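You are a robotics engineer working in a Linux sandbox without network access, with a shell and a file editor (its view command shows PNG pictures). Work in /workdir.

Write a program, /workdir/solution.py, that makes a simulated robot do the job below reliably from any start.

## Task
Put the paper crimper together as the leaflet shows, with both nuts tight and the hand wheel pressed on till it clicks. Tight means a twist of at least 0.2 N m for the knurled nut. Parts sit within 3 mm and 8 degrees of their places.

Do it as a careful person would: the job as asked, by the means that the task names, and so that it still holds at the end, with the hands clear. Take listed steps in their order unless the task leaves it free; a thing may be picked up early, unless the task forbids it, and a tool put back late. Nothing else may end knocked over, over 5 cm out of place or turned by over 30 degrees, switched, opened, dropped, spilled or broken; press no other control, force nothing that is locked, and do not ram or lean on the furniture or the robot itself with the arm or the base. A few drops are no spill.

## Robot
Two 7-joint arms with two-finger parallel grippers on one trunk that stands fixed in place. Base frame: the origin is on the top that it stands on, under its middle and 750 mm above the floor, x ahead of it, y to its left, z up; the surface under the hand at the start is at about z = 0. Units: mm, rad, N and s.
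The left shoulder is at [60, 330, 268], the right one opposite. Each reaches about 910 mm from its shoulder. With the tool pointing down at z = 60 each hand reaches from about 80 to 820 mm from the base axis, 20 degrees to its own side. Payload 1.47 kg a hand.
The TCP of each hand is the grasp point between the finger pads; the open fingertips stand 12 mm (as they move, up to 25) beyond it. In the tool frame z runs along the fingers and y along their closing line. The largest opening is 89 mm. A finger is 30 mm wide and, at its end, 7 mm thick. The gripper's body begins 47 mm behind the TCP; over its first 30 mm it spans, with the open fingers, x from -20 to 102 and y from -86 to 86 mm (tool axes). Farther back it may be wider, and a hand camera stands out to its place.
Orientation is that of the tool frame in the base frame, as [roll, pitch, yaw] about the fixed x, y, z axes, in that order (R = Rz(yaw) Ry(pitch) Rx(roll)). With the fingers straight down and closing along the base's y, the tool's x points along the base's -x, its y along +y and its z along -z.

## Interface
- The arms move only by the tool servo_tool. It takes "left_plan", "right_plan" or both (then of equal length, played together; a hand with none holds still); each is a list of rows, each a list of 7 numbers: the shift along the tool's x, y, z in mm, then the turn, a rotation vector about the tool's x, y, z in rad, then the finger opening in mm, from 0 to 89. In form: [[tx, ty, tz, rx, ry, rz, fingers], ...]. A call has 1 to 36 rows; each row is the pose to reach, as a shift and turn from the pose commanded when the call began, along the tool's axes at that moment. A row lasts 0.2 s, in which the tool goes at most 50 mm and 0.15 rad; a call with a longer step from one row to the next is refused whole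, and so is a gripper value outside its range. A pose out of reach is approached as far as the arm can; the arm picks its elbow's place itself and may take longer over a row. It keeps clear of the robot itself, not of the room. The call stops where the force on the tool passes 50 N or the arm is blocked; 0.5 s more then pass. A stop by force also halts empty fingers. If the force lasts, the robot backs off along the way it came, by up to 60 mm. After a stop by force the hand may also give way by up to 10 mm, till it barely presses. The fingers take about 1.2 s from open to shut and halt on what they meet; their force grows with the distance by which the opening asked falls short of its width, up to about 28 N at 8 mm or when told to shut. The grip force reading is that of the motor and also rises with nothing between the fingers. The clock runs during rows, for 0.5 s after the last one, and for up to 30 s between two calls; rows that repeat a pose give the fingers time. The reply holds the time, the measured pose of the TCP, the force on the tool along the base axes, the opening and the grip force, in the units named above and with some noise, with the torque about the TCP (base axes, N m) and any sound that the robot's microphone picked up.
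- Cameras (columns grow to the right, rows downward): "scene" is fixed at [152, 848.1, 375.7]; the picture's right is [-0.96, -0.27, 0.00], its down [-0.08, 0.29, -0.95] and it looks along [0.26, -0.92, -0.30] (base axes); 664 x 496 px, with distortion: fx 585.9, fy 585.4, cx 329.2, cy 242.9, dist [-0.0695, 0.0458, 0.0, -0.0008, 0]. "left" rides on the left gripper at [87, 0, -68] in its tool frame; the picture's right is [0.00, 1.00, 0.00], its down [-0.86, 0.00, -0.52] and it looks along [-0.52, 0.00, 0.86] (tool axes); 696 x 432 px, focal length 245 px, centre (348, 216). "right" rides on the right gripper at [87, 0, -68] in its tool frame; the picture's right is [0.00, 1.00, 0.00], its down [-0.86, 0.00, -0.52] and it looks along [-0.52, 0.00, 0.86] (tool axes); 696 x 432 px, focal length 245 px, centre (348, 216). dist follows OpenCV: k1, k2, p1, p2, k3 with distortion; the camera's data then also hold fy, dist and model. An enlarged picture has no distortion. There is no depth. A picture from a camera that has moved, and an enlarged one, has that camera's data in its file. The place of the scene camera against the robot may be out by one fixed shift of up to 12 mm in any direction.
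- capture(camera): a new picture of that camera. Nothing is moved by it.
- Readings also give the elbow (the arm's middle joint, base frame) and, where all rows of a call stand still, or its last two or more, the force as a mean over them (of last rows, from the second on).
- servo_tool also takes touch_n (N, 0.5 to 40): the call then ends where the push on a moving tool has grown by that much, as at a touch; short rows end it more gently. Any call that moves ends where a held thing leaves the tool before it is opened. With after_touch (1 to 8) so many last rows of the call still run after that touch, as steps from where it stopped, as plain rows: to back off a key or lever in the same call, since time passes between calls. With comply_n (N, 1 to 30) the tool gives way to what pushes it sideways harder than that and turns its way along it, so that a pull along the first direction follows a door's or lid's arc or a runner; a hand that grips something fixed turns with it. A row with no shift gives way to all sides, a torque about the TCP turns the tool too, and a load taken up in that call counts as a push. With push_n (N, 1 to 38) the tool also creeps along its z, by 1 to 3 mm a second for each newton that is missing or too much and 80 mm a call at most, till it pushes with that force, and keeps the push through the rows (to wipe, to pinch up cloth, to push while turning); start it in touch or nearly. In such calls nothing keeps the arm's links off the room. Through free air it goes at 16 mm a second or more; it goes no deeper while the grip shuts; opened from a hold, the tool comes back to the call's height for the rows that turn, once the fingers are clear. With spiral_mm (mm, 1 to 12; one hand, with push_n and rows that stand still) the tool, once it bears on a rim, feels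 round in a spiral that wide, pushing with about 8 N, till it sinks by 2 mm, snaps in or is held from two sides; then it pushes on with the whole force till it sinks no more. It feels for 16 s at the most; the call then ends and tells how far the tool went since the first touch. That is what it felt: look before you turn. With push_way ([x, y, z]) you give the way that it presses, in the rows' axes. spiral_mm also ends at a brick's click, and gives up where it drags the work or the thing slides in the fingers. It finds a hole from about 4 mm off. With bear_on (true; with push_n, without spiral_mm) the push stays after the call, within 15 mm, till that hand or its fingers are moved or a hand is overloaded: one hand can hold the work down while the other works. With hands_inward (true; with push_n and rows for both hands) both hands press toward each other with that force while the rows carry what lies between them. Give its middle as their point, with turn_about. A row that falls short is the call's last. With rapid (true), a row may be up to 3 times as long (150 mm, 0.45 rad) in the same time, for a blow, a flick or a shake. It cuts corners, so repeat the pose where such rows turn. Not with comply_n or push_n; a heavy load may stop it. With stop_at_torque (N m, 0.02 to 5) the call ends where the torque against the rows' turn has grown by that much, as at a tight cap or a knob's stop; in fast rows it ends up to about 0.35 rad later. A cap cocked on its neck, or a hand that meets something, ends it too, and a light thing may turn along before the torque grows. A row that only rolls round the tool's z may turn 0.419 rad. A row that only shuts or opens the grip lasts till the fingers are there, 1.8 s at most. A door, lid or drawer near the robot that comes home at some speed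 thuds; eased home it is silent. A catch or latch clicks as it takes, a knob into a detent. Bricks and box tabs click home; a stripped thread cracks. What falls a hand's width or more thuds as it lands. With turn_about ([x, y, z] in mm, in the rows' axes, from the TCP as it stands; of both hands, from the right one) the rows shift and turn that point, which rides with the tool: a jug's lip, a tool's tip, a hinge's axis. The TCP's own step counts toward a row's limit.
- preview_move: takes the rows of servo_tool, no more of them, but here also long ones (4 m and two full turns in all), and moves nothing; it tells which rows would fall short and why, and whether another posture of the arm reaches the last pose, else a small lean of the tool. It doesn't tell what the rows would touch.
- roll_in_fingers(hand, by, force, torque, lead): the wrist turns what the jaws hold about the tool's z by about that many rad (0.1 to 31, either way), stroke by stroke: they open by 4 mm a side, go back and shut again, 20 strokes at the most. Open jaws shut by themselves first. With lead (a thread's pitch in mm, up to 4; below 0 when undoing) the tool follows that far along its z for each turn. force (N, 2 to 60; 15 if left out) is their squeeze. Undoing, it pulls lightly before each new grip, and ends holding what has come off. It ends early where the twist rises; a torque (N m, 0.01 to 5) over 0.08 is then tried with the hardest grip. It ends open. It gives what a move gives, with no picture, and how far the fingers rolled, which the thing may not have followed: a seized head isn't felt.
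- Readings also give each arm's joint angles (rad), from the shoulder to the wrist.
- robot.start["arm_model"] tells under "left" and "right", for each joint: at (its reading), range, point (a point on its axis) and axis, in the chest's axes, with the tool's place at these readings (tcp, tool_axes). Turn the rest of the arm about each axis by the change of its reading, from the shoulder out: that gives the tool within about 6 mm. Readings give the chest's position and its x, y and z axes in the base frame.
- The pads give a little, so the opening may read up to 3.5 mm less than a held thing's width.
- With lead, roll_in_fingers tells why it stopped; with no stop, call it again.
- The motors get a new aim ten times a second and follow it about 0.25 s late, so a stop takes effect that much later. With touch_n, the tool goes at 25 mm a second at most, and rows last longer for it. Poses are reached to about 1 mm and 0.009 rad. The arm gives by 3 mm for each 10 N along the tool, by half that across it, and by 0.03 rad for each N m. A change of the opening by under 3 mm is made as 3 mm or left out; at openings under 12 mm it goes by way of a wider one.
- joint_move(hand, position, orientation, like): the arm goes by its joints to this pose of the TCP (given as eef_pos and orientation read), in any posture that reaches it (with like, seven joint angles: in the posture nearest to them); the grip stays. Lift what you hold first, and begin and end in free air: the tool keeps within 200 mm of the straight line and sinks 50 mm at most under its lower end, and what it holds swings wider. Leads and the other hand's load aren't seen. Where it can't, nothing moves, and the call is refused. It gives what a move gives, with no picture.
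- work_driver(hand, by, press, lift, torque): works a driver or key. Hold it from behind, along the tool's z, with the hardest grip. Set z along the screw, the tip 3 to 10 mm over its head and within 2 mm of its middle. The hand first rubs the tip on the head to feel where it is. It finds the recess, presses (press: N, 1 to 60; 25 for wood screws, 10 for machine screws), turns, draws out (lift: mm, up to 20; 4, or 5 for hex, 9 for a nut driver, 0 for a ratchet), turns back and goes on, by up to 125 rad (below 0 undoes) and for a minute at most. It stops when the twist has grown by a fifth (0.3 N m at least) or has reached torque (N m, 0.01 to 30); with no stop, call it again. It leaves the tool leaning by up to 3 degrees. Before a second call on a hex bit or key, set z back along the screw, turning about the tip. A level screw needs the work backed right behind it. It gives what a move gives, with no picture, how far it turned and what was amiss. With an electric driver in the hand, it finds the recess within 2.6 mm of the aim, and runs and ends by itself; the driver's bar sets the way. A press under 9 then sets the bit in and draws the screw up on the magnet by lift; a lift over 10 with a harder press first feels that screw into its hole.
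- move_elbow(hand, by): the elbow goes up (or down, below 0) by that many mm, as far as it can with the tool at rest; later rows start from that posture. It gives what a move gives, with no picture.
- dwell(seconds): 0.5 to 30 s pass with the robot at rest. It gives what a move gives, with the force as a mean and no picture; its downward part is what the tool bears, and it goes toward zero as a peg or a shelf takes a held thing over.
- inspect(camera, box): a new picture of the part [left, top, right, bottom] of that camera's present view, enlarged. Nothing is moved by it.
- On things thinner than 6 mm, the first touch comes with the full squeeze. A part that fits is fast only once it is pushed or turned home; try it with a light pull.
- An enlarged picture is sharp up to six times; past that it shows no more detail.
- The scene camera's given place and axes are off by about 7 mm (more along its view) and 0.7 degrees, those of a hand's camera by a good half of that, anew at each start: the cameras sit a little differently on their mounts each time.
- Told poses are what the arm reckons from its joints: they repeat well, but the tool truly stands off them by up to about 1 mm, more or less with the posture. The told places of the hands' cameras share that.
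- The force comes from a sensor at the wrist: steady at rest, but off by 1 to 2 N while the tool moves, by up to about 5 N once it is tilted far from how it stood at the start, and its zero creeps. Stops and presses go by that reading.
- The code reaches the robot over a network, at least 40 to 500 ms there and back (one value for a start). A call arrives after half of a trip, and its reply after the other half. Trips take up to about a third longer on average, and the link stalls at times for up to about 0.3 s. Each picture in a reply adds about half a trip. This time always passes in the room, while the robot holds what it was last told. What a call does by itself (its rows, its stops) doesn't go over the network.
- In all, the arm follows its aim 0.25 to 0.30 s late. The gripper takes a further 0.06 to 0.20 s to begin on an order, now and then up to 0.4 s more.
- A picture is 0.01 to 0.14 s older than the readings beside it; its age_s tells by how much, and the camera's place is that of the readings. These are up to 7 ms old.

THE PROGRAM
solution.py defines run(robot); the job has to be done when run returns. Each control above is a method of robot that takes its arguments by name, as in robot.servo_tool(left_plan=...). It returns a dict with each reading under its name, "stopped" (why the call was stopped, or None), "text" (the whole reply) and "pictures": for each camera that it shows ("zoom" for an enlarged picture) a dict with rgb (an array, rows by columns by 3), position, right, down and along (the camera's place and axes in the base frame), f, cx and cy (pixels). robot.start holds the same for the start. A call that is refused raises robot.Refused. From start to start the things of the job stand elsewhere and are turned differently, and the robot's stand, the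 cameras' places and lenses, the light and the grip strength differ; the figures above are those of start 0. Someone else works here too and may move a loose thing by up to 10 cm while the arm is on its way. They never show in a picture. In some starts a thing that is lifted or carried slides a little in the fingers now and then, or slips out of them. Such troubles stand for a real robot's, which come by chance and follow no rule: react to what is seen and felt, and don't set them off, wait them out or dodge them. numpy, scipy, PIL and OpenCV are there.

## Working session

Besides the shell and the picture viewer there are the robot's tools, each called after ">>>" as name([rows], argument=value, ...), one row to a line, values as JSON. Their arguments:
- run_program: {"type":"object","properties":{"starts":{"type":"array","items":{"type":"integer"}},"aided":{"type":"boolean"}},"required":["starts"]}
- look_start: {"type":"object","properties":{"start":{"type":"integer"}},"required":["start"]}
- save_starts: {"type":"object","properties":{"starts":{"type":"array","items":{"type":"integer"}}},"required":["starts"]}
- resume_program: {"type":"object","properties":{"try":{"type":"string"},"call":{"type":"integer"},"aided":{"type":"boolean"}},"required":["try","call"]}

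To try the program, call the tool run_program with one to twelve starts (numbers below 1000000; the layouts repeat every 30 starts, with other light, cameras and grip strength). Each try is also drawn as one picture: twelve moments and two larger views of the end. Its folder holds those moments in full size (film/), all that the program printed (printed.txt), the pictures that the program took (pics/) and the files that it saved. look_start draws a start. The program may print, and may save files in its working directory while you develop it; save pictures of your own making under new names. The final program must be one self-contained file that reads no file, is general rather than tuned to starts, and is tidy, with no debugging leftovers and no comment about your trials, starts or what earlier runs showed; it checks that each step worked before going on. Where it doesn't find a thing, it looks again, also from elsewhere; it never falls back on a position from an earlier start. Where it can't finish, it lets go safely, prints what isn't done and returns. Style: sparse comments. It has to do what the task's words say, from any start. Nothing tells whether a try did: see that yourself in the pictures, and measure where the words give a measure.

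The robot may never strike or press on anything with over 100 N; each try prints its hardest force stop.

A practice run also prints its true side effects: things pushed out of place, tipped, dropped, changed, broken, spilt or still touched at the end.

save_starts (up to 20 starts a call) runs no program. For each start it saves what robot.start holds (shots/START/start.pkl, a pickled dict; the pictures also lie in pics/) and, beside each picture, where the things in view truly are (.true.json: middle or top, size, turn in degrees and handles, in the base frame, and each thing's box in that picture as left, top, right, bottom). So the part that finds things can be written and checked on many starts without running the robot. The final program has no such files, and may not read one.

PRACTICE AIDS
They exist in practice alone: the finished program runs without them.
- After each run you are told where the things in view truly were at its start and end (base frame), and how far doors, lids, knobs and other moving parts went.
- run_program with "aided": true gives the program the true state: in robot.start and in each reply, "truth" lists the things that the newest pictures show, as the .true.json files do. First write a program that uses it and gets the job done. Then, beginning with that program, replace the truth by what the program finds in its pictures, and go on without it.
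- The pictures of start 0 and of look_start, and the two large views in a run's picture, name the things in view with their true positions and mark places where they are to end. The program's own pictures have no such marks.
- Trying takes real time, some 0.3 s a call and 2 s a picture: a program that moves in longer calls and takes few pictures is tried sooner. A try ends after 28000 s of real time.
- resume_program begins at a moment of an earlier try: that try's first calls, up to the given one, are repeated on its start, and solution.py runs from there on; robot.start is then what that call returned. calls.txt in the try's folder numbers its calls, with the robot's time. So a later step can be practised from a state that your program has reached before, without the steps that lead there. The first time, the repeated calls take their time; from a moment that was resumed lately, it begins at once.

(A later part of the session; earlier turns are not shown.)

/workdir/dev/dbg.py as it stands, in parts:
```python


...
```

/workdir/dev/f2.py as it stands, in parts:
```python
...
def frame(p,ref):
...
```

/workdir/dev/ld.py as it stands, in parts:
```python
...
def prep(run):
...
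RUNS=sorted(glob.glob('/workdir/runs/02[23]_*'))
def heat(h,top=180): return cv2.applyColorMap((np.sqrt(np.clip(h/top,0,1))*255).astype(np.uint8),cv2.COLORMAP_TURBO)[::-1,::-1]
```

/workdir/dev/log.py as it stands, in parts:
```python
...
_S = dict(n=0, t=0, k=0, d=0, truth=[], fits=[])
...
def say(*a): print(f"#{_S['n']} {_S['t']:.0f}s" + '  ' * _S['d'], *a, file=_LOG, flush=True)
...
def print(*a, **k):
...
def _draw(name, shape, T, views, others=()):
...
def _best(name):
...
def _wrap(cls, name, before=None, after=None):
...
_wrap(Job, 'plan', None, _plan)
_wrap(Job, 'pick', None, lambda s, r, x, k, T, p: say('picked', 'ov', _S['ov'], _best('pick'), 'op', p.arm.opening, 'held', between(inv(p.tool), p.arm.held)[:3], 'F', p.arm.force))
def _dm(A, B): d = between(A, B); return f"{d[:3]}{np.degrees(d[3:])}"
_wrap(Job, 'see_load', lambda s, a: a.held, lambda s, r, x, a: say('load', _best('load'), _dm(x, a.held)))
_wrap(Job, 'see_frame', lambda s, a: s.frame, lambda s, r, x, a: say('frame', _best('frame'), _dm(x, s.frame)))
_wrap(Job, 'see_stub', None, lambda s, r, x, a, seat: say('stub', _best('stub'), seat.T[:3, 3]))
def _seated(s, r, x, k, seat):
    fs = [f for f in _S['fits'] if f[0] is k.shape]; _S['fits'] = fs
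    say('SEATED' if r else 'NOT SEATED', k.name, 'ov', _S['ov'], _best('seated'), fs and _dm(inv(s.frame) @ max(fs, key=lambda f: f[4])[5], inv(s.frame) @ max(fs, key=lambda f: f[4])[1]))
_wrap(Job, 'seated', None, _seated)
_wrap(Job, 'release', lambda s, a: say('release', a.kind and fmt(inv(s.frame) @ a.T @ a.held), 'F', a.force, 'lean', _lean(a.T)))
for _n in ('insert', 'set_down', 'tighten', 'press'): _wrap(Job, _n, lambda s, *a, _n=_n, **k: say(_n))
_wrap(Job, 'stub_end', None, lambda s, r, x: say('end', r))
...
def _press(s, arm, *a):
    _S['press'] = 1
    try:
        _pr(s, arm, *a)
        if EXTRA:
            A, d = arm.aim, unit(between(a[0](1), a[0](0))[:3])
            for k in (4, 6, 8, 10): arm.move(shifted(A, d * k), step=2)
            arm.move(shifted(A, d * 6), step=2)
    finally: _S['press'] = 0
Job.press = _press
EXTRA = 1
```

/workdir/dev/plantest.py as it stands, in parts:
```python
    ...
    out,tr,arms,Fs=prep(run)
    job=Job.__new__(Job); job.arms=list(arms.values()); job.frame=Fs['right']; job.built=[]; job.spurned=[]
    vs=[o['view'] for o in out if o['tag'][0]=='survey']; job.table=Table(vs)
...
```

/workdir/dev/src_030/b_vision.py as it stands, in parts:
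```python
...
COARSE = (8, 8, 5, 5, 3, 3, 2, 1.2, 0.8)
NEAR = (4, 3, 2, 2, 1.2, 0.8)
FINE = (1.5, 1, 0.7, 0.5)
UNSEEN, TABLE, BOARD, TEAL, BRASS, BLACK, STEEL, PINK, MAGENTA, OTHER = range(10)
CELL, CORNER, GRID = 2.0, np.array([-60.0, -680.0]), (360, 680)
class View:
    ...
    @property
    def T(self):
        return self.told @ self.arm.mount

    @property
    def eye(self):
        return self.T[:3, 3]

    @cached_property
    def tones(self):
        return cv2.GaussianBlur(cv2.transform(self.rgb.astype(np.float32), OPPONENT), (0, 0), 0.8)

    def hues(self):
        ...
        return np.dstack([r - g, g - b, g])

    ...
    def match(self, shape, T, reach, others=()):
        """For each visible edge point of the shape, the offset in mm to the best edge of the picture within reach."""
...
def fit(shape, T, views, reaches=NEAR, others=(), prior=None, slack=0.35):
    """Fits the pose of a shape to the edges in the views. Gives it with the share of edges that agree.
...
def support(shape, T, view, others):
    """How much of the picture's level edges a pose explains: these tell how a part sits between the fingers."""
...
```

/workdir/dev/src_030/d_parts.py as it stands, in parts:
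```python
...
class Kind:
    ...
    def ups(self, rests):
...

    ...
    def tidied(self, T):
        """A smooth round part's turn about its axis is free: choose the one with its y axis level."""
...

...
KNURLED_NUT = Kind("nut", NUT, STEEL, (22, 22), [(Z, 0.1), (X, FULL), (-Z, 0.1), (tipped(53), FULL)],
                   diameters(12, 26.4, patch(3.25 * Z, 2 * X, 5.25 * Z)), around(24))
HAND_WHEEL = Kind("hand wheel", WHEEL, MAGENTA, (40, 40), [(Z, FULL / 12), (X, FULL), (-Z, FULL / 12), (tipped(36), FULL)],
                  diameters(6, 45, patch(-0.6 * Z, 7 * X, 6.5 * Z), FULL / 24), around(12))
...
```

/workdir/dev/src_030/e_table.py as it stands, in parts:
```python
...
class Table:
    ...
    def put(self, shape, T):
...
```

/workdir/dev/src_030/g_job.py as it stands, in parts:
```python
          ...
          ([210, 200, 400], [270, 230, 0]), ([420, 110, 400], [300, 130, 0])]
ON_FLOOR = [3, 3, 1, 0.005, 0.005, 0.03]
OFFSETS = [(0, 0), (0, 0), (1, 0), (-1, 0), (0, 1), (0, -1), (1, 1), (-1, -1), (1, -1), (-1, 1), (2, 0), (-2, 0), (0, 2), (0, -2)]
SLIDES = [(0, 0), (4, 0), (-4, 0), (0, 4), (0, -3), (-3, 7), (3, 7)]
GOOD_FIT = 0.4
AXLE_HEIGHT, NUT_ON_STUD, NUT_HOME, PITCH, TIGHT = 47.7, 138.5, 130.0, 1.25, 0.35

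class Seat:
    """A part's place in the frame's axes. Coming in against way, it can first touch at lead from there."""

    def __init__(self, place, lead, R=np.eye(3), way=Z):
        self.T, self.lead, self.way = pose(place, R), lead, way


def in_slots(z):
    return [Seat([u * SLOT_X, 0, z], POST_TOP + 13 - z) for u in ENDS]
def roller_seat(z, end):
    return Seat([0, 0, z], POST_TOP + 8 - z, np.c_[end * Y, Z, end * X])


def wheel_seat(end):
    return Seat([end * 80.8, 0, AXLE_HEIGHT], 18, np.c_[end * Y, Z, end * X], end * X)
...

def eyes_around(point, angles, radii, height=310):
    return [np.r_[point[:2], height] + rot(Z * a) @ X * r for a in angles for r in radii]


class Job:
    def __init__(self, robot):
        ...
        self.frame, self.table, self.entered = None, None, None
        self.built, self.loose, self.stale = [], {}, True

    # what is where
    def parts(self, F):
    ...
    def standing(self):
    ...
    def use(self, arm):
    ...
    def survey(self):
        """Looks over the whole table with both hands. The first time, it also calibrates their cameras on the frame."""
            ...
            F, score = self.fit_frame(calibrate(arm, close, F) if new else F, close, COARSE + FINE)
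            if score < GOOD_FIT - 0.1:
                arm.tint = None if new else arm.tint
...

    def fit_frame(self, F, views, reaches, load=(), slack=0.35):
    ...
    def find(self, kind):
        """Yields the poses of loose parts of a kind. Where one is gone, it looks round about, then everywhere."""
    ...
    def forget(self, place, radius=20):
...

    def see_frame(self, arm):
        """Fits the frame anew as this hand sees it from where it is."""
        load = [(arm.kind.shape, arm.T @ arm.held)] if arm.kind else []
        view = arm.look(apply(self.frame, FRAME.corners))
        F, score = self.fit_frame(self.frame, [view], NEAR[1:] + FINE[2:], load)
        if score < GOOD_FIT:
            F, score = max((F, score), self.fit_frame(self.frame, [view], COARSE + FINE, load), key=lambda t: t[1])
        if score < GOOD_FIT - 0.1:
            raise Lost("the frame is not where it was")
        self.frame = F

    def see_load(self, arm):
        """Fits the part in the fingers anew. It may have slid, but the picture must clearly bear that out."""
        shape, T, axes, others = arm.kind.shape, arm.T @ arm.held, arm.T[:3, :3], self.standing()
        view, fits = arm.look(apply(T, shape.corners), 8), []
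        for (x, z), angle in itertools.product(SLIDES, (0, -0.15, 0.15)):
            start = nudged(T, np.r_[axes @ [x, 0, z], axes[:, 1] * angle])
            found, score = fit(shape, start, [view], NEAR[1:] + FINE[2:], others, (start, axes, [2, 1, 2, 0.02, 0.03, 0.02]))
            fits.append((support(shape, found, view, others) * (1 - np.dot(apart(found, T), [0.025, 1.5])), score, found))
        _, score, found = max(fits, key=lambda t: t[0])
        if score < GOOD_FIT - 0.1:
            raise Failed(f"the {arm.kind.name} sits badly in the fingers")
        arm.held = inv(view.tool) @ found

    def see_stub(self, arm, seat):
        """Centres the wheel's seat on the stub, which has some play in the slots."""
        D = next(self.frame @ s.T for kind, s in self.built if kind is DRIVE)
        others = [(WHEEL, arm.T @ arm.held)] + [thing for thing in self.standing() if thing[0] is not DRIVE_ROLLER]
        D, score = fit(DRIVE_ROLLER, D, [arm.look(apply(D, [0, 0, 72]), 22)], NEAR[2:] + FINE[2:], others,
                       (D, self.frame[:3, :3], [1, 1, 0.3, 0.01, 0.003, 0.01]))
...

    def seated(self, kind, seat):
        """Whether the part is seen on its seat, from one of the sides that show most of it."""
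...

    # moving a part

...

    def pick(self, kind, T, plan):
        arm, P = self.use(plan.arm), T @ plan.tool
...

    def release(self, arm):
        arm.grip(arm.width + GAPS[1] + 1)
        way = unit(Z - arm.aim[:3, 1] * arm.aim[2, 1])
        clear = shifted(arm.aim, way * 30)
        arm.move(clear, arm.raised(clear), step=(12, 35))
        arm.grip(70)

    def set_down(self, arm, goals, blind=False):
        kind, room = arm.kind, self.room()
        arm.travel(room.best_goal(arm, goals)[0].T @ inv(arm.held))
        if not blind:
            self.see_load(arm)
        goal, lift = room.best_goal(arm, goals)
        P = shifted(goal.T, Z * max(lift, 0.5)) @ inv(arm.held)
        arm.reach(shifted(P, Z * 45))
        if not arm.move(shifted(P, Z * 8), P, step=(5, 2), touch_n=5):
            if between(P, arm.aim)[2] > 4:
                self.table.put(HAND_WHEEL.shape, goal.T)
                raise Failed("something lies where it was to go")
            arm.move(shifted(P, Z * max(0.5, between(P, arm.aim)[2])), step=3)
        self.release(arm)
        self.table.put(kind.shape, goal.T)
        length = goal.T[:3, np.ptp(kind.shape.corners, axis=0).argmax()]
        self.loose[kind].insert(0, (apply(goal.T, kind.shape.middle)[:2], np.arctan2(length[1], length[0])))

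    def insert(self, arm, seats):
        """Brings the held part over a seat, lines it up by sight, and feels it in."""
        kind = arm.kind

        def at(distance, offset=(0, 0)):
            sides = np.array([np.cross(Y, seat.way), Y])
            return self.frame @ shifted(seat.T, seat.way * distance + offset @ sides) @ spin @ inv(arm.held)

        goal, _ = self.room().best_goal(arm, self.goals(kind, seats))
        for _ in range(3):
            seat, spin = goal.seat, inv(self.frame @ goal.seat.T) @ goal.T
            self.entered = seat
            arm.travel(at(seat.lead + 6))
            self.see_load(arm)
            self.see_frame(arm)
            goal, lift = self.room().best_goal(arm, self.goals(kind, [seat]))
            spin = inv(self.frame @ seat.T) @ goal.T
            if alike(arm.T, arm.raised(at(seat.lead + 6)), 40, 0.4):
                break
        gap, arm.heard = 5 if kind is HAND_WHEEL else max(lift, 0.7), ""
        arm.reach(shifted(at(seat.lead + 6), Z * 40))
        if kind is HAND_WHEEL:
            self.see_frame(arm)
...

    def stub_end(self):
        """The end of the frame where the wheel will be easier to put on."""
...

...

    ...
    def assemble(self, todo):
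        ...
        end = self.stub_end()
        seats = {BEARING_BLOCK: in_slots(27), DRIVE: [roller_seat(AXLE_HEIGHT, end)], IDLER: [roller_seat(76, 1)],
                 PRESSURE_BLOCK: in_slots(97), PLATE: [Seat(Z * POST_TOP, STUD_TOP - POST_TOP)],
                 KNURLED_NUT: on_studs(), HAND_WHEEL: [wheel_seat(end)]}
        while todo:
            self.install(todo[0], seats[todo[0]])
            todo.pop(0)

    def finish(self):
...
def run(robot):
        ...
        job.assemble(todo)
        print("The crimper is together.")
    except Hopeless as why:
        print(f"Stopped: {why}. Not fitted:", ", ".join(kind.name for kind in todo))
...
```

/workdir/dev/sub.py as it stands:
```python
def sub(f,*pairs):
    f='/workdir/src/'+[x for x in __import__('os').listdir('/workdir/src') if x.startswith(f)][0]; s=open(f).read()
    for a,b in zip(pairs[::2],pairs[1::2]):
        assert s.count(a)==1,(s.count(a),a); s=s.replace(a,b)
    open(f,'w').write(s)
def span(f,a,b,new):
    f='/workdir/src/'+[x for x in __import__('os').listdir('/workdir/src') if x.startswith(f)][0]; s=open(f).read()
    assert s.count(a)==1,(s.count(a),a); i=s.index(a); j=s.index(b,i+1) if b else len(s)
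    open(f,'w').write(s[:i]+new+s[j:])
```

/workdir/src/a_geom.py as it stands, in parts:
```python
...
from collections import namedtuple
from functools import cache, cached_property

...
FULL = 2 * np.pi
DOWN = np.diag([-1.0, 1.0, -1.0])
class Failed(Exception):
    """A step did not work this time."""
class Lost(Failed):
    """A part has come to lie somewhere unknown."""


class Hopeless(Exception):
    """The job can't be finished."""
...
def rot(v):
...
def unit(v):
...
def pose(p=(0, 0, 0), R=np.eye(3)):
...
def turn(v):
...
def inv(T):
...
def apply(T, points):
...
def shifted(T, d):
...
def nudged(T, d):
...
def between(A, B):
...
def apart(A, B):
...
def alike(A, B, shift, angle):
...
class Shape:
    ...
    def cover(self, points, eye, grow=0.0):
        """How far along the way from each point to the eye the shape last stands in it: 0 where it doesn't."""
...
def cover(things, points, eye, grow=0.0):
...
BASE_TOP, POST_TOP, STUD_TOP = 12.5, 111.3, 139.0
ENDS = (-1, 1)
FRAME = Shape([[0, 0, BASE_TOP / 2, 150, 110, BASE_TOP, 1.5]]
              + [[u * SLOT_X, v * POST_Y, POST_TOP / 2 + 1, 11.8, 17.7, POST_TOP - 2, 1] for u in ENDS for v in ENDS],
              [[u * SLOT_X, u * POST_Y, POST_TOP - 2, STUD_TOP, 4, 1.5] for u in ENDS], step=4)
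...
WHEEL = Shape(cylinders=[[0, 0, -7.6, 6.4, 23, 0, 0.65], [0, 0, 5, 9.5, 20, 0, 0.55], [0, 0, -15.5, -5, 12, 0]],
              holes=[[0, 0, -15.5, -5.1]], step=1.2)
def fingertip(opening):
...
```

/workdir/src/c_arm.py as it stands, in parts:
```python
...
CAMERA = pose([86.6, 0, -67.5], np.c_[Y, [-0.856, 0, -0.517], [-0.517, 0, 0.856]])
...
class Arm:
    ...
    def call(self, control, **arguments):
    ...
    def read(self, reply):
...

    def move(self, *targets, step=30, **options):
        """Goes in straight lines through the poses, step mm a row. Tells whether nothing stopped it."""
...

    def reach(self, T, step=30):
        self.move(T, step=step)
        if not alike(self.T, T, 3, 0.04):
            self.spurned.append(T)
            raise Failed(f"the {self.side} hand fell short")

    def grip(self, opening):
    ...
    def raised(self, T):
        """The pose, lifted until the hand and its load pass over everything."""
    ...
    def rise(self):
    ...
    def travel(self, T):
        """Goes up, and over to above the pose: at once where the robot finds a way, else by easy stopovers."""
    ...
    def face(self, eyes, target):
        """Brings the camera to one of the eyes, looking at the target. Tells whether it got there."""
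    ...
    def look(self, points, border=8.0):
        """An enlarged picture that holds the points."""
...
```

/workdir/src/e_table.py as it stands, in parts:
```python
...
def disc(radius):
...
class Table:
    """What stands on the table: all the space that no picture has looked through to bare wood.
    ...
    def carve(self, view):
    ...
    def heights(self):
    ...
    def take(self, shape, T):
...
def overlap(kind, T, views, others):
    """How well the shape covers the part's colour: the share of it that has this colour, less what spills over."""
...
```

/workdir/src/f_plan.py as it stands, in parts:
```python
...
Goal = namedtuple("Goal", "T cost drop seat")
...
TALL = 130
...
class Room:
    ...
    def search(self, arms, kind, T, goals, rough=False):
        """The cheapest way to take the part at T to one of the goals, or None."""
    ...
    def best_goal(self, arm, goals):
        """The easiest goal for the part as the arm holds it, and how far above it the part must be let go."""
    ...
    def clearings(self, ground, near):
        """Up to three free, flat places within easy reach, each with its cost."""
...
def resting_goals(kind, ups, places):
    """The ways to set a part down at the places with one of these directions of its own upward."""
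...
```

```bash
cd /workdir && cat > /tmp/e1.py <<'EOF'
exec(open('/workdir/dev/sub.py').read())
sub('g', '''OFFSETS = [(0, 0), (0, 0), (1, 0), (-1, 0), (0, 1), (0, -1), (1, 1), (-1, -1), (1, -1), (-1, 1), (2, 0), (-2, 0), (0, 2), (0, -2)]
''', '''OFFSETS = 1.25 * np.array(list(itertools.product(range(-3, 4), repeat=2)))
''',
'''    """A part's place in the frame's axes. Coming in against way, it can first touch at lead from there."""

    def __init__(self, place, lead, R=np.eye(3), way=Z):
        self.T, self.lead, self.way = pose(place, R), lead, way
''', '''    """A part's place in the frame's axes. Coming in against way, it can first touch at lead from there.
    Farther in, it can be shifted by play to either side."""

    def __init__(self, place, lead, R=np.eye(3), way=Z, play=(1.25, 1.25)):
        self.T, self.lead, self.way, self.play = pose(place, R), lead, way, np.array(play)
        self.sides = np.array([np.cross(Y, way), Y])
''',
'np.c_[end * Y, Z, end * X])\n\n\ndef wheel', 'np.c_[end * Y, Z, end * X], play=(3.75, 0))\n\n\ndef wheel',
'''        self.built, self.loose, self.stale = [], {}, True
''', '''        self.built, self.loose, self.stale, self.clicked = [], {}, True, False
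''')

span('g', '    def see_frame(self, arm):', '    def see_stub(', '''    def see_frame(self, arm):
        """Fits the frame anew as this hand sees it from where it is, if it sees enough of it."""
        load = [(arm.kind.shape, arm.T @ arm.held)] if arm.kind else []
        view = arm.look(apply(self.frame, FRAME.corners))
        edges = view.match(FRAME, self.frame, 1, self.parts(self.frame) + load)
        if not edges or len(edges[0]) < 50:
            return
        F, score = self.fit_frame(self.frame, [view], NEAR[1:] + FINE[2:], load)
        if score < 0.6:
            wider, again = self.fit_frame(self.frame, [view], COARSE + FINE, load)
            F, score = (wider, again) if again > score + 0.03 else (F, score)
        if score < POOR_FIT:
            raise Lost("the frame is not where it was")
        self.frame = F

    def see_load(self, arm):
        """Fits the part in the fingers anew. It may have slid, but the picture must clearly bear that out."""
        shape, T, axes, others = arm.kind.shape, arm.T @ arm.held, arm.T[:3, :3], self.standing()
        view, fits = arm.look(apply(T, shape.corners), 8), []
        for (x, z), angle in itertools.product(SLIDES, (0, -0.15, 0.15)):
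            start = nudged(T, np.r_[axes @ [x, 0, z], axes[:, 1] * angle])
            found, score = fit(shape, start, [view], CLOSE, others, (start, axes, IN_FINGERS))
            fits.append((support(shape, found, view, others) * (1 - np.dot(apart(found, T), [0.025, 1.5])), score, found))
        _, score, found = max(fits, key=lambda t: t[0])
        if score < POOR_FIT:
            raise Failed(f"the {arm.kind.name} sits badly in the fingers")
        arm.held = arm.likeliest_hold(inv(view.tool) @ found)

''')

span('g', '    def seated(self, kind, seat):', '    # moving a part', '''    def fit_seated(self, kind, seat, views):
        """The pose of a part on or near its seat, or None."""
        T, axes, others = self.frame @ seat.T, self.frame[:3, :3], self.standing()
        starts = [T, shifted(T, axes @ seat.way * 7)]
        if kind.shape.radius > 50:
            starts += [nudged(T, np.r_[axes @ [u * 2.5, 0, 3.5], axes @ Y * -u * 0.07]) for u in ENDS]
        if kind is HAND_WHEEL:
            starts = [start @ turn(Z * a) for start in starts for a in np.arange(4) * FULL / 48]
        fits = [fit(kind.shape, start, views, CLOSE, others, (start, axes, ON_SEAT)) for start in starts]
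        found, score = max(fits, key=lambda t: t[1] - 0.01 * apart(T, t[0])[0])
        return found if score > POOR_FIT and overlap(kind, found, views, others) > 0.15 else None

    def see_seated(self, kind, seat):
        """Looks at a seat from two or more of the sides that show most of it. Gives the part's pose, or None."""
        def in_sight(eye):
            points, facing, _ = kind.shape.edges(apply(inv(T), eye))
            return np.mean(cover(self.standing(), apply(T, points[facing]), eye) == 0)

        T, views = self.frame @ seat.T, []
        arm = self.use(min(self.arms, key=lambda arm: arm.parked))
        eyes = sorted(eyes_around(T[:3, 3], np.arange(12) * FULL / 12, [170], 290), key=in_sight)
        while eyes:
            eye, before = eyes.pop(), self.frame
            if not arm.face([eye], T[:3, 3]):
                continue
            eyes = [other for other in eyes if np.linalg.norm(other - eye) > 100]
            self.see_frame(arm)
            for view in views:
                view.carry(self.frame @ inv(before))
            views.append(arm.look(apply(self.frame @ seat.T, kind.shape.corners), 12))
            if len(views) > 1 or not eyes:
                found = self.fit_seated(kind, seat, views[-2:])
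                if found is not None:
                    return found
        return None

    def askew(self, kind, seat, T):
        T = inv(self.frame) @ T
        shift, tilt = T[:3, 3] - seat.T[:3, 3], np.linalg.norm(T[:3, 2] - seat.T[:3, 2])
        if kind.shape.radius > 50:
            return abs(shift[0]) > 1.9 or np.linalg.norm(shift) > 2.9 or tilt > 0.04
        return not self.clicked if kind is HAND_WHEEL else np.linalg.norm(shift) > 4

''')

span('g', '    def pick(self, kind, T, plan):', '    def release(', '''    def pick(self, kind, T, plan, out=Z):
        """Takes the part at T and draws it clear along out."""
        arm, P = self.use(plan.arm), T @ plan.tool
        way = upward(P)
        arm.travel(shifted(P, way * 50))
        arm.grip(plan.width + plan.gap)
        arm.reach(shifted(P, way * 50))
        views, others = [arm.look(apply(T, kind.shape.corners), 10)], self.standing()
        found, score = fit(kind.shape, T, views, CLOSE, others, (T, np.eye(3), AT_REST))
        if score < POOR_FIT or apart(found, T)[0] > 4 or overlap(kind, found, views, others) < 0.15:
            raise Failed("it is no longer where it was")
        P = found @ plan.tool
        arm.spurned.append(P)
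        if not arm.move(shifted(P, way * 8), P, step=(5, 2.5), touch_n=6) and between(P, arm.aim)[2] > 2.5:
            raise Failed("something is in the fingers' way")
        arm.reach(shifted(P, way * max(0.0, 0.4 * (arm.force[2] - 3))), 3)
        arm.grip(0)
        if not (12 if plan.rough else plan.width - 4) < arm.opening < plan.width + 3:
            arm.grip(plan.width + plan.gap)
            raise Failed("the fingers did not close on it")
        arm.spurned.pop()
        arm.kind, arm.held, arm.origin = kind, inv(arm.T) @ found, found
        arm.width = round(arm.opening + 0.5) if plan.rough else plan.width
        arm.held[1, 3] = inv(plan.tool)[1, 3]
        arm.taken = arm.held
        self.table.take(kind.shape, T)
        self.forget(T[:2, 3], kind.shape.radius * 0.9)
        clear = shifted(arm.aim, out * 20)
        arm.move(clear, arm.raised(clear), step=(7, 30))

''')
sub('g', '''        way = unit(Z - arm.aim[:3, 1] * arm.aim[2, 1])
        clear = shifted(arm.aim, way * 30)
''', '''        clear = shifted(arm.aim, upward(arm.aim) * 30)
''',
'''def eyes_around(''', '''def upward(T):
    """The steepest way up between the fingers."""
    return unit(Z - T[:3, 1] * T[2, 1])


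def eyes_around(''')

span('g', '    def set_down(', '    def stub_end(', '''    def set_down(self, arm, goals, blind=False):
        kind, room = arm.kind, self.room()
        arm.travel(room.best_goal(arm, goals)[0].T @ inv(arm.held))
        if not blind:
            self.see_load(arm)
        goal, lift = room.best_goal(arm, goals)
        P = shifted(goal.T, Z * max(lift, 0.5)) @ inv(arm.held)
        arm.reach(shifted(P, Z * 45))
        if not arm.move(shifted(P, Z * 12), P, step=(5, 2), touch_n=5):
            if between(P, arm.T)[2] > 16:
                self.table.put(WHEEL, goal.T)
                arm.spurned.append(P)
                raise Failed("something lies where it was to go")
            arm.move(shifted(P, Z * max(0.5, between(P, arm.T)[2] - 2)), step=3)
        self.release(arm)
        self.table.put(kind.shape, goal.T)
        length = goal.T[:3, np.ptp(kind.shape.corners, axis=0).argmax()]
        self.loose[kind].insert(0, (apply(goal.T, kind.shape.middle)[:2], np.arctan2(length[1], length[0])))

    def line_up(self, arm, seats):
        """Brings the held part high over a seat. Gives the seat, the part's turn on it and how far it will drop."""
        goal, _ = self.room().best_goal(arm, self.goals(arm.kind, seats))
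        seat = self.entered = goal.seat
        for _ in range(3):
            arm.travel(self.before(arm, seat, inv(self.frame @ seat.T) @ goal.T, seat.lead + 6))
            self.see_load(arm)
            self.see_frame(arm)
            goal, lift = self.room().best_goal(arm, self.goals(arm.kind, [seat]))
            spin = inv(self.frame @ seat.T) @ goal.T
            if alike(arm.T, arm.raised(self.before(arm, seat, spin, seat.lead + 6)), 40, 0.4):
                break
        return seat, spin, max(lift, 0.7)

    def before(self, arm, seat, spin, distance, offset=(0, 0)):
        """The tool's pose that has the held part that far before its seat."""
        return self.frame @ shifted(seat.T, seat.way * distance + offset @ seat.sides) @ spin @ inv(arm.held)

    def offsets(self, arm, seat):
        """Sideways shifts to try, likeliest first: a picture tells least along its line of sight."""
        sight = seat.sides @ self.frame[:3, :3].T @ arm.T[:3, :3] @ arm.sight()
        doubt = np.linalg.inv(np.eye(2) + 3 * np.outer(sight, sight))
        return sorted(OFFSETS, key=lambda offset: offset @ doubt @ offset)[:21]

    def insert(self, arm, seats):
        """Brings the held part over a seat, lines it up by sight, and feels it in."""
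        def at(distance, offset=(0, 0)):
            return self.before(arm, seat, spin, distance, offset)

        wheel, arm.heard = arm.kind is HAND_WHEEL, ""
        seat, spin, gap = self.line_up(arm, seats)
        gap, start = 5 if wheel else gap, seat.lead + 4
        clear = arm.move(shifted(at(start + 2), Z * 40), step=8, touch_n=9)
        if clear and wheel:
            self.see_frame(arm)
            self.see_stub(arm, seat)
        if not clear or not arm.move(at(start + 2), step=5, touch_n=7):
            raise Lost("something is in the way to its seat")
        queue, left = [np.zeros(2)] + self.offsets(arm, seat), start
        for n in range(len(queue)):
            if n < 2:
                self.see_load(arm)
                if not wheel:
                    self.see_frame(arm)
            if left < seat.lead - 6:
                queue = [offset for offset in queue if (np.abs(offset) <= seat.play).all()]
            if not queue:
                break
            offset = queue.pop(0)
            arm.move(at(start, offset), step=4)
            marks = np.maximum([start - 12, min(start - 12, gap + 9), gap], gap)
            went = arm.move(*(at(d, offset) for d in marks), step=(1.6, 5, 2), touch_n=7)
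            left = between(at(0), arm.T)[:3] @ self.frame[:3, :3] @ seat.way
            if left < gap + 2:
                if wheel:
                    self.press(arm, lambda d: at(d, offset))
                elif not went:
                    arm.move(at(max(left, gap) + 0.5, offset), step=2)
                return self.release(arm)
            start = min(left + 5, seat.lead + 4)
            arm.move(at(start, offset), step=4)
        arm.move(at(seat.lead + 6), step=6)
        raise Lost("it does not go in")

    def press(self, arm, at):
        """Pushes the wheel on until it clicks, then eases off."""
        for distance in np.arange(-1.5, -18.1, -1.5):
            arm.move(at(distance), step=1.5)
            push = np.linalg.norm(arm.force)
            self.clicked = "snap" in arm.heard or "click" in arm.heard
            if self.clicked:
                return arm.move(at(distance + push / 4), step=1.5)
            if push > 38:
                break
        arm.move(at(25), step=4)
        raise Lost("it did not click")

    def over_nut(self, seat):
        """Brings the open fingers down round the nut on a stud."""
        def over(z, yaw):
            return pose(apply(self.frame, [*seat.T[:2, 3], z]) + Z * (fingertip(26) - 2), rot(Z * yaw) @ DOWN)

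        def ease(option):
            posture = option[0].posture(over(NUT_ON_STUD, option[1]))
            return posture.strain + 0.3 * abs(posture.joints[6]) + 0.3 * option[0].parked

        arm, yaw = min(itertools.product(self.arms, np.arange(16) * FULL / 16), key=ease)
        self.use(arm).travel(over(NUT_ON_STUD, yaw))
        arm.grip(38)
        arm.reach(over(NUT_ON_STUD + 35, yaw))
        self.see_frame(arm)
        if not arm.move(over(seat.T[2, 3], yaw), step=5, touch_n=7):
            raise Failed("something is in the way to the nut")
        return arm

    def run_down(self, arm):
        """Turns the nut down its stud in long strokes until it begins to bind."""
        for stroke in range(13):
            arm.grip(36)
            arm.spin(-2.65 - arm.joints[6])
            arm.grip(0)
            if abs(arm.opening - 26.4) > 3:
                arm.grip(38)
                self.entered = None
                raise Lost("it is not on its stud")
            if stroke == 0:
                arm.move(shifted(arm.aim, -Z), step=1)
            if not arm.spin(2.65 - arm.joints[6], PITCH, stop_at_torque=0.15):
                break
        arm.grip(36)
        arm.spin(-arm.joints[6])

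    def tighten(self, seat):
        arm = self.over_nut(seat)
        if seat.T[2, 3] > NUT_HOME:
            self.run_down(arm)
        for _ in range(3):
            reply = arm.call("roll_in_fingers", hand=arm.side, by=8, force=20, lead=PITCH, torque=TIGHT)
            tight = "torque asked" in (reply["stopped"] or "")
            if tight:
                break
        arm.aim, arm.width, seat.T[2, 3] = arm.T, 30, NUT_HOME
        self.release(arm)
        if not tight:
            raise Failed("the nut did not come tight")

    def recover(self):
        """Lifts both hands clear and puts what they hold back, or else on a free place."""
        for arm in self.arms:
            arm.rise()
            if arm.kind:
                self.entered, origin = None, arm.origin
                with suppress(Failed):
                    self.see_load(arm)
                places = self.room().clearings(self.table.ground, arm.T[:2, 3])
                if apply(origin, arm.kind.shape.corners)[:, 2].min() < BASE_TOP + 3:
                    goals = [Goal(origin, -2.0, 6.0, None), *resting_goals(arm.kind, [origin[2, :3]], places)]
                else:
                    goals = resting_goals(arm.kind, arm.kind.ups(arm.kind.rests), places)
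                self.set_down(arm, goals, blind=True)

    def fetch(self, kind, seats):
        """Finds a part, lays it more handily as often as needed, and brings it to a seat."""
        for shifts in range(5):
            plans = ((T, self.plan(kind, T, seats, shifts)) for T in self.find(kind))
            T, plan = next((pair for pair in plans if pair[1]), (None, None))
            if plan is None:
                raise Hopeless(f"no {kind.name} lies where it can be taken")
            self.pick(kind, T, plan)
            if plan.goal.seat:
                return self.insert(plan.arm, seats)
            self.set_down(plan.arm, [plan.goal], plan.rough)
        raise Failed("it does not come to lie handily")

    def reseat(self, kind, seat, T):
        """Takes a part that sits askew out again and puts it in afresh. A nut is left to be turned again."""
        if kind is KNURLED_NUT:
            seat.T[2, 3] = max(NUT_HOME, (inv(self.frame) @ T)[2, 3])
        elif plan := self.room().search(self.arms, kind, kind.tidied(T), self.goals(kind, [seat])):
            self.pick(kind, kind.tidied(T), plan, self.frame[:3, :3] @ seat.way)
            self.insert(plan.arm, [seat])

    def install(self, kind, seats):
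        """Puts one part of a kind on one of the seats, which it takes from the list."""
        doubts = 0
        for _ in range(ATTEMPTS):
            try:
                self.recover()
                if self.stale:
                    self.survey()
                if self.entered is None:
                    self.fetch(kind, seats)
                seat = self.entered
                if kind is KNURLED_NUT:
                    self.tighten(seat)
                T = self.see_seated(kind, seat)
                if T is None and not self.clicked:
                    self.entered = None
                    raise Lost("it is not seen on its seat")
                if T is not None and self.askew(kind, seat, T):
                    doubts += 1
                    if doubts < 4:
                        self.reseat(kind, seat, T)
                        continue
                    self.doubted.append(kind.name)
                self.entered = None
                self.built.append((kind, seat))
                return seats.remove(seat)
            except Failed as why:
                print(f"{kind.name}: {why}")
                self.stale |= isinstance(why, Lost)
        raise Hopeless(f"the {kind.name} could not be fitted")

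    def retighten(self):
        """The first nut may have slackened as the second drew the plate down."""
        seat = next(seat for kind, seat in self.built if kind is KNURLED_NUT)
        for _ in range(2):
            try:
                self.recover()
                return self.tighten(seat)
            except Failed as why:
                print(f"nut: {why}")
        self.doubted.append(KNURLED_NUT.name)

''')
sub('g', '''        while todo:
            self.install(''', '''        while todo:
            if todo[0] is HAND_WHEEL:
                self.retighten()
            self.install(''',
'roller_seat(76, 1)', 'roller_seat(77, 1)', 'in_slots(97)', 'in_slots(97.5)',
'''        print("The crimper is together.")
''', '''        print("The crimper is together." + "".join(f" The {name} may not sit right." for name in job.doubted))
''',
'''        self.built, self.loose, self.stale, self.clicked = [], {}, True, False
''', '''        self.built, self.doubted, self.loose = [], [], {}
        self.stale, self.clicked = True, False
''',
'''ON_FLOOR = [3, 3, 1, 0.005, 0.005, 0.03]
''', '''ON_FLOOR = [3, 3, 1, 0.005, 0.005, 0.03]
AT_REST = [1.5, 1.5, 0.3, 0.004, 0.004, 0.02]
IN_FINGERS = [2, 1, 2, 0.02, 0.03, 0.02]
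ON_SEAT = [1.5, 0.5, 2, 0.02, 0.03, 0.02]
''', '''GOOD_FIT = 0.4
''', '''GOOD_FIT, POOR_FIT = 0.4, 0.3
ATTEMPTS = 16
''')
s=open('/workdir/src/g_job.py').read().replace('GOOD_FIT - 0.1','POOR_FIT').replace('NEAR[1:] + FINE[2:]','CLOSE'); open('/workdir/src/g_job.py','w').write(s)
sub('b', '''FINE = (1.5, 1, 0.7, 0.5)
''', '''CLOSE = (3, 2, 2, 1.2, 0.8, 0.7, 0.5)
FINE = (1.5, 1, 0.7, 0.5)
''', '''    @cached_property
    def tones(self):''', '''    def carry(self, T):
        self.told, self.tool = T @ self.told, T @ self.tool

    @cached_property
    def tones(self):''')
sub('a', 'from functools import', 'from contextlib import suppress\nfrom functools import')
sub('c', '''    def move(self, *targets''', '''    def sight(self):
        """The camera's line of sight to the held part, in the tool's axes."""
        return unit(self.held[:3, 3] - CAMERA[:3, 3])

    def likeliest_hold(self, seen):
        """One picture tells little of distance. For that, lean on how the part was taken, and that it slides downward."""
        def unlikely(slide):
            error = moved - slide
            return (error @ error - (error @ ray) ** 2) / 0.7 ** 2 + (error @ ray / 1.5) ** 2 + 4 * slide.any()

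        ray, moved = self.sight(), seen[:3, 3] - self.taken[:3, 3]
        downs = [-unit(T[2, :3] * [1, 0, 1]) for T in (self.T, self.origin @ inv(self.taken))]
        slide = min([np.zeros(3)] + [down * d for down in downs for d in np.arange(3, 8.1, 0.5)], key=unlikely)
        return shifted(seen, -0.7 * ((moved - slide) @ ray) * ray)

    def move(self, *targets''')
EOF
python /tmp/e1.py && cat dev/ld.py | head -30
```

```text
import glob
_src=''.join(open(f).read() for f in sorted(glob.glob('/workdir/src/*.py')))
exec(compile(_src,'sol','exec')); exec(open('/workdir/dev/dbg.py').read())
class Rb: pass
def load(run):
    out,tr,start=pickle.load(open(run+'/data.pk','rb'))
    rb=Rb(); rb.start=start; arms={s:Arm(rb,s) for s in('left','right')}
    for o in out:
        o['pic']['rgb']=cv2.imdecode(o['pic']['rgb'],1); a=arms[o['side']]; a.opening=o['opening']; o['view']=View(o['pic'],a)
    return out,tr,arms
def prep(run):
    out,tr,arms=load(run); Fs={}
    fr=[t for t in tr if t['name']=='crimper frame'][0]
    for s,a in arms.items():
        a.tint=np.median([o['view'].hues()[:330:4,::4].reshape(-1,3) for o in out if o['side']==s and o['tag'][0]=='survey'],(0,1))
        Fs[s]=calibrate(a,[o['view'] for o in out if o['side']==s and o['tag'][0]=='frame'],pose([*fr['centre'][:2],0],rot(Z*np.radians(fr['yaw']))))
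    return out,tr,arms,Fs
RUNS=sorted(glob.glob('/workdir/runs/02[23]_*'))
def heat(h,top=180): return cv2.applyColorMap((np.sqrt(np.clip(h/top,0,1))*255).astype(np.uint8),cv2.COLORMAP_TURBO)[::-1,::-1]
```

```bash
cd /workdir && cat > /tmp/e2.py <<'EOF'
exec(open('/workdir/dev/sub.py').read())
span('g', '    def insert(self, arm, seats):', '    def over_nut(', '''    def insert(self, arm, seats):
        """Brings the held part before a seat, lines it up by sight, and feels it in."""
        def at(distance, offset=(0, 0)):
            return self.before(arm, seat, spin, distance, offset)

        seat, spin, gap = self.line_up(arm, seats)
        arm.reach(shifted(at(seat.lead + 6), Z * 40), 8, touch_n=9)
        if arm.kind is HAND_WHEEL:
            self.see_frame(arm)
            self.see_stub(arm, seat)
        arm.reach(at(seat.lead + 6), 5, touch_n=7)
        try:
            if arm.kind is HAND_WHEEL:
                arm.heard = ""
                self.press(arm, at, self.feel_in(arm, seat, at, 5))
            else:
                self.feel_in(arm, seat, at, gap)
        except Failed:
            if arm.kind:
                arm.move(at(seat.lead + 8), step=5)
            raise
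        self.release(arm)

    def feel_in(self, arm, seat, at, gap):
        """Goes in up to gap before the seat, shifting sideways where the part touches. Gives the shift that worked."""
        shifts = self.offsets(arm, seat)
        queue, start, inside = [shifts[0]] + shifts, seat.lead + 4, False
        for n in itertools.count():
            if n < 2:
                self.see_load(arm)
                if arm.kind is not HAND_WHEEL:
                    self.see_frame(arm)
            offset = queue.pop(0)
            arm.move(at(start, offset), step=4)
            marks = np.maximum([start - 12, min(start - 12, gap + 9), gap], gap)
            went = arm.move(*(at(d, offset) for d in marks), step=(1.6, 5, 2), touch_n=7)
            left = between(at(0), arm.T)[:3] @ self.frame[:3, :3] @ seat.way
            if left < gap + 2:
                if not went:
                    arm.move(at(max(left, gap) + 0.5, offset), step=2)
                return offset
            if left < seat.lead - 6 and not inside:
                queue, inside = [offset + shift for shift in shifts if (np.abs(shift) <= seat.play).all()], True
            if not queue:
                raise Lost("it does not go in")
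            start = min(left + 5, seat.lead + 4)
            arm.move(at(start, offset), step=4)

    def press(self, arm, at, offset):
        """Pushes the wheel on until it clicks, then eases off."""
        for distance in np.arange(-1.5, -18.1, -1.5):
            arm.move(at(distance, offset), step=1.5)
            push = np.linalg.norm(arm.force)
            self.clicked = "snap" in arm.heard or "click" in arm.heard
            if self.clicked:
                return arm.move(at(distance + push / 4, offset), step=1.5)
            if push > 38:
                break
        raise Lost("it did not click")

''')
sub('g', '''        if not arm.move(over(seat.T[2, 3], yaw), step=5, touch_n=7):
            raise Failed("something is in the way to the nut")
''', '''        arm.reach(over(seat.T[2, 3], yaw), 5, touch_n=7)
''', 'if T is None and not self.clicked:', 'if T is None and not (self.clicked or kind is KNURLED_NUT):')
sub('c', '''    def reach(self, T, step=30):
        self.move(T, step=step)
''', '''    def reach(self, T, step=30, **options):
        self.move(T, step=step, **options)
''', 'raise Failed(f"the {self.side} hand fell short")', 'raise Lost(f"the {self.side} hand fell short")')
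sub('a', 'A part has come to lie somewhere unknown.', 'Things may no longer be where they were seen.')
s=open('/workdir/dev/log.py').read()
i=s.index('def _seated('); j=s.index("_wrap(Job, 'release'")
s=s[:i]+'''_fs = Job.fit_seated
def _fit_seated(s, k, seat, views):
    _S['fits'] = []; T = _fs(s, k, seat, views); fs = [f for f in _S['fits'] if f[0] is k.shape]
    f = max(fs, key=lambda f: f[4]) if T is None else next(f for f in fs if f[1] is T)
    _draw('seated', *f[:4]); M = inv(s.frame) @ f[1]
    say('NOT SEEN' if T is None else 'ASKEW' if s.askew(k, seat, T) else 'SEATED', k.name, 'ov', _S['ov'], f'{f[4]:.2f}', M[:3, 3] - seat.T[:3, 3], f'tilt {np.linalg.norm(M[:3, 2] - seat.T[:3, 2]):.3f}', [round(f[4], 2) for f in fs[:4]])
    return T
Job.fit_seated = _fit_seated
'''+s[j:]
s=s.replace("for _n in ('insert', 'set_down', 'tighten', 'press')","for _n in ('insert', 'set_down', 'tighten', 'press', 'reseat')")
s=s.replace("lambda s, r, x, k, T, p: say('picked'","lambda s, r, x, k, T, p, *a: say('picked'")
s=s.replace("say('frame', _best('frame'), _dm(x, s.frame))","say('frame', _best('frame'), _dm(x, s.frame), 'n', len((_S['view'].match(FRAME, s.frame, 1, s.parts(s.frame)) or [[]])[0]))")
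i=s.index('        if EXTRA:'); j=s.index("    finally: _S['press']")
s=s[:i]+s[j:]; s=s.replace('EXTRA = 1\n','')
s+='''_lh = Arm.likeliest_hold
def _likely(s, seen):
    r = _lh(s, seen); _S['raw'] = seen[:3, 3] - s.taken[:3, 3]; _S['net'] = r[:3, 3] - s.taken[:3, 3]; return r
Arm.likeliest_hold = _likely
_tr = Arm.travel
def _travel(s, T):
    _tr(s, T)
    if abs(s.joints[2]) > 1.6 or abs(s.joints[4]) > 1.8: say('ODD', s.side, s.joints)
Arm.travel = _travel
'''
s=s.replace("say('load', _best('load'), _dm(x, a.held))","say('load', _best('load'), _dm(x, a.held), 'raw', _S['raw'], 'net', _S['net'])")
open('/workdir/dev/log.py','w').write(s)
EOF
python /tmp/e2.py && dev/mk && sed -i 's/job.spurned=\[\]/job.clicked=False/' dev/plantest.py && python - <<'EOF'
import glob
R=sorted(glob.glob('/workdir/runs/02[23]_*')); print([(i,r[-2:]) for i,r in enumerate(R)])
EOF
```

```text
[(0, '30'), (1, '37'), (2, '31'), (3, '34'), (4, '35'), (5, '36'), (6, '40'), (7, '41'), (8, '43'), (9, '48'), (10, '50'), (11, '52')]
```

```bash
cd /workdir && export OMP_NUM_THREADS=1; (timeout 560 python dev/plantest.py 0 2 > /tmp/p0.txt 2>&1 &) ; timeout 560 python dev/plantest.py 1 2 > /tmp/p1.txt 2>&1; sleep 15; cat /tmp/p0.txt /tmp/p1.txt | grep -E 'end|NONE|ROUGH|c[3-9]\.|c1[0-9]|Error|Trace' | cut -c1-230
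```

```text
30 end -1 1.1
  bea [284.0, -110.0] t90 s0.76 | l c4.9 w20 g13 30>60 drop5 0.4s
  dri [193.0, 291.0] t90 s0.63 idler 0.51 [282. 298.  21.] | l c3.0 w29 g7 25>5 drop0 2.7s
  knu [417.0, -299.0] t180 s0.58 | r c4.3 w26 g13 23>22 at[ 320. -326.   18.] 3.7s | r c5.3 w26 g13 60>30 at[ 255. -301.   22.] 6.7s | r c3.3 w26 g13 60>30 drop0 0.6s
31 end -1 0.9
  bea [273.0, -346.0] t0 s0.70 | r c3.4 w20 g13 8>7 drop48 0.9s
  bea [388.0, -380.0] t90 s0.75 | r c3.2 w26 g13 15>15 at[ 314. -240.   19.] 0.8s | r c3.7 w26 g13 52>38 at[ 314. -240.   22.] 3.8s | r c3.1 w20 g13 30>60 drop0 0.3s
35 end 1 1.5
  bea [391.0, -381.0] t90 s0.69 NONE
  pre [280.0, -418.0] t0 s0.74 | l c12.6 w26 g13 23>23 at[ 342. -230.   22.] 1.8s | r c1.3 w20 g13 0>0 drop1 0.7s
  han [332.0, 184.0] t0 s0.78 | l c3.1 w45 g13 60>33 drop0 0.8s
40 end -1 1.0
  bea [380.0, -309.0] t90 s0.63 | r c2.2 w26 g13 0>0 at[ 396. -106.   13.] 1.3s | r c3.5 w20 g13 30>60 drop0 0.3s
  dri [184.0, 315.0] t90 s0.68 idler 0.43 [276. 326.  23.] | l c3.6 w29 g13 25>5 drop0 2.5s
43 end -1 1.1
  bea [391.0, -209.0] t90 s0.61 | r c3.7 w26 g13 30>60 at[ 398. -212.   13.] 3.8s | r c3.9 w20 g13 30>60 drop3 0.3s
  bea [248.0, -312.0] t0 s0.70 | r c3.4 w20 g13 15>15 drop24 0.9s
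  pre [210.0, -431.0] t0 s0.63 | r c4.4 w26 g13 53>53 at[ 328. -254.   22.] 2.1s | r c1.4 w20 g13 8>8 drop0 0.9s
  pre [354.0, -116.0] t90 s0.58 | r c5.0 w26 g13 45>45 at[ 328. -254.   22.] 2.4s | r c4.1 w20 g13 38>52 drop3 0.2s
50 end 1 1.3
  bea [281.0, -310.0] t0 s0.74 | r c3.3 w20 g13 15>15 drop43 0.9s
  pre [242.0, -431.0] t0 s0.74 | ROUGH r c5.4 w32 g13 60>60 at[ 320. -350.   22.] 1.8s | r c1.5 w20 g13 8>8 drop0 0.4s
  knu [383.0, -152.0] t90 s0.62 | r c3.1 w26 g13 30>60 drop0 0.6s
37 end 1 1.3
  bea [195.0, -324.0] t0 s0.83 | r c3.9 w20 g13 23>23 drop24 0.8s
  pre [321.0, -114.0] t90 s0.81 | r c5.4 w26 g7 53>38 at[ 320. -208.   22.] 2.6s | r c3.9 w20 g13 38>53 drop3 0.3s
  knu [387.0, -398.0] t90 s0.61 | r c2.2 w26 g13 7>7 at[ 320. -228.   22.] 2.1s | r c3.7 w26 g13 30>60 drop0 0.4s
34 end -1 1.5
  bea [381.0, -276.0] t90 s0.69 | r c1.8 w26 g13 8>7 at[ 420. -254.   10.] 2.8s | r c4.2 w26 g13 30>60 at[ 258. -300.   22.] 3.6s | r c4.9 w20 g13 52>38 drop21 0.3s
  bea [183.0, -247.0] t0 s0.79 | r c3.5 w20 g13 30>30 drop18 0.7s
  han [354.0, 230.0] t0 s0.62 | l c3.0 w45 g13 60>33 drop0 0.7s
36 end 1 1.0
  bea [274.0, -343.0] t0 s0.69 | r c3.2 w20 g13 15>15 drop25 1.0s
  bea [384.0, -375.0] t90 s0.64 NONE
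  pre [208.0, -395.0] t0 s0.71 | r c3.4 w20 g13 45>45 drop1 0.6s
41 end 1 1.3
  bea [388.0, -382.0] t90 s0.66 | r c2.3 w26 g13 8>8 at[ 334. -170.   19.] 1.0s | r c3.4 w26 g13 30>60 at[ 334. -170.   22.] 2.8s | r c2.4 w20 g13 15>15 drop26 0.9s
48 end -1 1.0
  bea [264.0, -116.0] t90 s0.71 | r c2.7 w26 g13 8>7 at[ 338. -246.   19.] 1.9s | r c3.4 w26 g13 30>60 at[ 338. -246.   22.] 2.9s | r c2.4 w20 g13 8>8 drop48 0.9s
  bea [391.0, -420.0] t90 s0.81 | r c1.6 w20 g13 8>8 at[ 338. -246.   22.] 0.7s | r c3.3 w20 g13 30>60 drop0 0.3s
  knu [295.0, -126.0] t53 s0.59 | r c3.0 w26 g13 14>60 drop0 1.8s
52 end -1 0.9
  bea [391.0, -413.0] t90 s0.74 | r c2.0 w26 g13 15>15 at[ 278. -238.   19.] 1.2s | r c3.5 w26 g13 38>52 at[ 278. -238.   22.] 3.4s | r c2.4 w20 g13 15>15 drop26 1.3s
  pre [317.0, -417.0] t0 s0.72 | r c3.8 w20 g13 15>15 drop1 0.3s
```

```bash
cd /workdir && diff dev/src_030/f_plan.py src/f_plan.py; diff dev/src_030/e_table.py src/e_table.py; cat > dev/t9.py <<'EOF'
exec(open('/workdir/dev/ld.py').read())
ims=[]
for i in (4,5,10,7):
    run=RUNS[i]; out,tr,arms,Fs=prep(run)
    vs=[o['view'] for o in out if o['tag'][0]=='survey']; t=Table(vs)
    row=[]
    for k in range(2):
        if k:
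            for o in out:
                if o['tag'][0]=='look': t.carve(o['view'])
        h=t.heights(); im=heat(h,260).copy()[::-1,::-1].copy()
        tall=cv2.morphologyEx((h>TALL).astype(np.float32),cv2.MORPH_OPEN,disc(6))
        for r,c in ((0,(255,255,255)),(18,(0,0,0))):
            m=(cv2.dilate(tall,disc(r))>0).astype(np.uint8); cv2.drawContours(im,cv2.findContours(m,cv2.RETR_LIST,cv2.CHAIN_APPROX_NONE)[0],-1,c,1)
        row.append(cv2.resize(im[100:330,30:230][::-1,::-1],None,fx=1.8,fy=1.8,interpolation=cv2.INTER_NEAREST))
    ims.append(np.vstack(row))
cv2.imwrite('/tmp/t9.png',np.hstack(ims))
EOF
OMP_NUM_THREADS=1 python dev/t9.py
```

```text
64c64
<         tall = cv2.dilate(cv2.morphologyEx((hull > TALL).astype(np.float32), cv2.MORPH_OPEN, disc(8)), disc(12))
---
>         tall = cv2.dilate(cv2.morphologyEx((hull > TALL).astype(np.float32), cv2.MORPH_OPEN, disc(6)), disc(18))
86,87c86,88
<         across = max(0, -T[1, 3] * arm.outward[1] - 150) / 80
<         return max(posture.strain, high - 0.3) + across + 4 * arm.spurns(T)
---
>         across = max(0, -T[1, 3] * arm.outward[1] - 110) / 50
>         level_sight = 1.5 * max(0, -T[2, 0] - 0.3)
>         return max(posture.strain, high - 0.3) + across + level_sight + 4 * arm.spurns(T)
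8c8,10
< ROBOT_SIDE = (PLACES[..., 0] < 120) | (np.hypot(PLACES[..., 0] - 60, np.abs(PLACES[..., 1]) - 330) < 90)
---
> TO_COLUMN = np.hypot(PLACES[..., 0] - 60, np.abs(PLACES[..., 1]) - 330)
> ROBOT_SIDE = (PLACES[..., 0] < 120) | (TO_COLUMN < 90)
> IN_REACH = (np.abs(PLACES - [290, 0]) < [290, 600]).all(2) & (TO_COLUMN > 85) & (np.linalg.norm(PLACES, axis=2) > 70)
39c41,42
<     """What stands on the table: all the space that no picture has looked through to bare wood."""
---
>     """What stands on the table: all the space that no picture has looked through to bare wood.
>     What floats after the first pictures was only out of sight. Later pictures can only lower the tops."""
44a48,49
>         floating = np.logical_or.accumulate(~self.solid()[LEVELS > 40])
>         self.bare[LEVELS > 40] |= floating.astype(np.uint8) * 2
58a64,66
>     def solid(self):
>         return self.bare < np.where(LEVELS < 100, 2, 1)[:, None, None]
> 
60,65c68,71
<         """The top of what stands on each cell. Space that floats higher up is only out of sight."""
<         heights, rising = self.ground.copy(), np.zeros(GRID, bool)
<         for bare, z, top in zip(self.bare, LEVELS, np.r_[LEVELS[1:], 300]):
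<             rising = (bare < 1 + (z < 100)) & (z > self.ground) & (rising | (z < 45))
<             heights[rising] = top
<         return np.where(ROBOT_SIDE, self.ground, heights)
---
>         heights = self.ground.copy()
>         for solid, z, top in zip(self.solid(), LEVELS, np.r_[LEVELS[1:], 300]):
>             heights[solid & (z > self.ground) & ~ROBOT_SIDE] = top
>         return heights
86c92
<     score = np.max(scores, 0) * (np.abs(PLACES - [320, 0]) < [235, 570]).all(2) * ~ROBOT_SIDE
---
>     score = np.max(scores, 0) * IN_REACH
87a94
>     score[ROBOT_SIDE] /= 2
```

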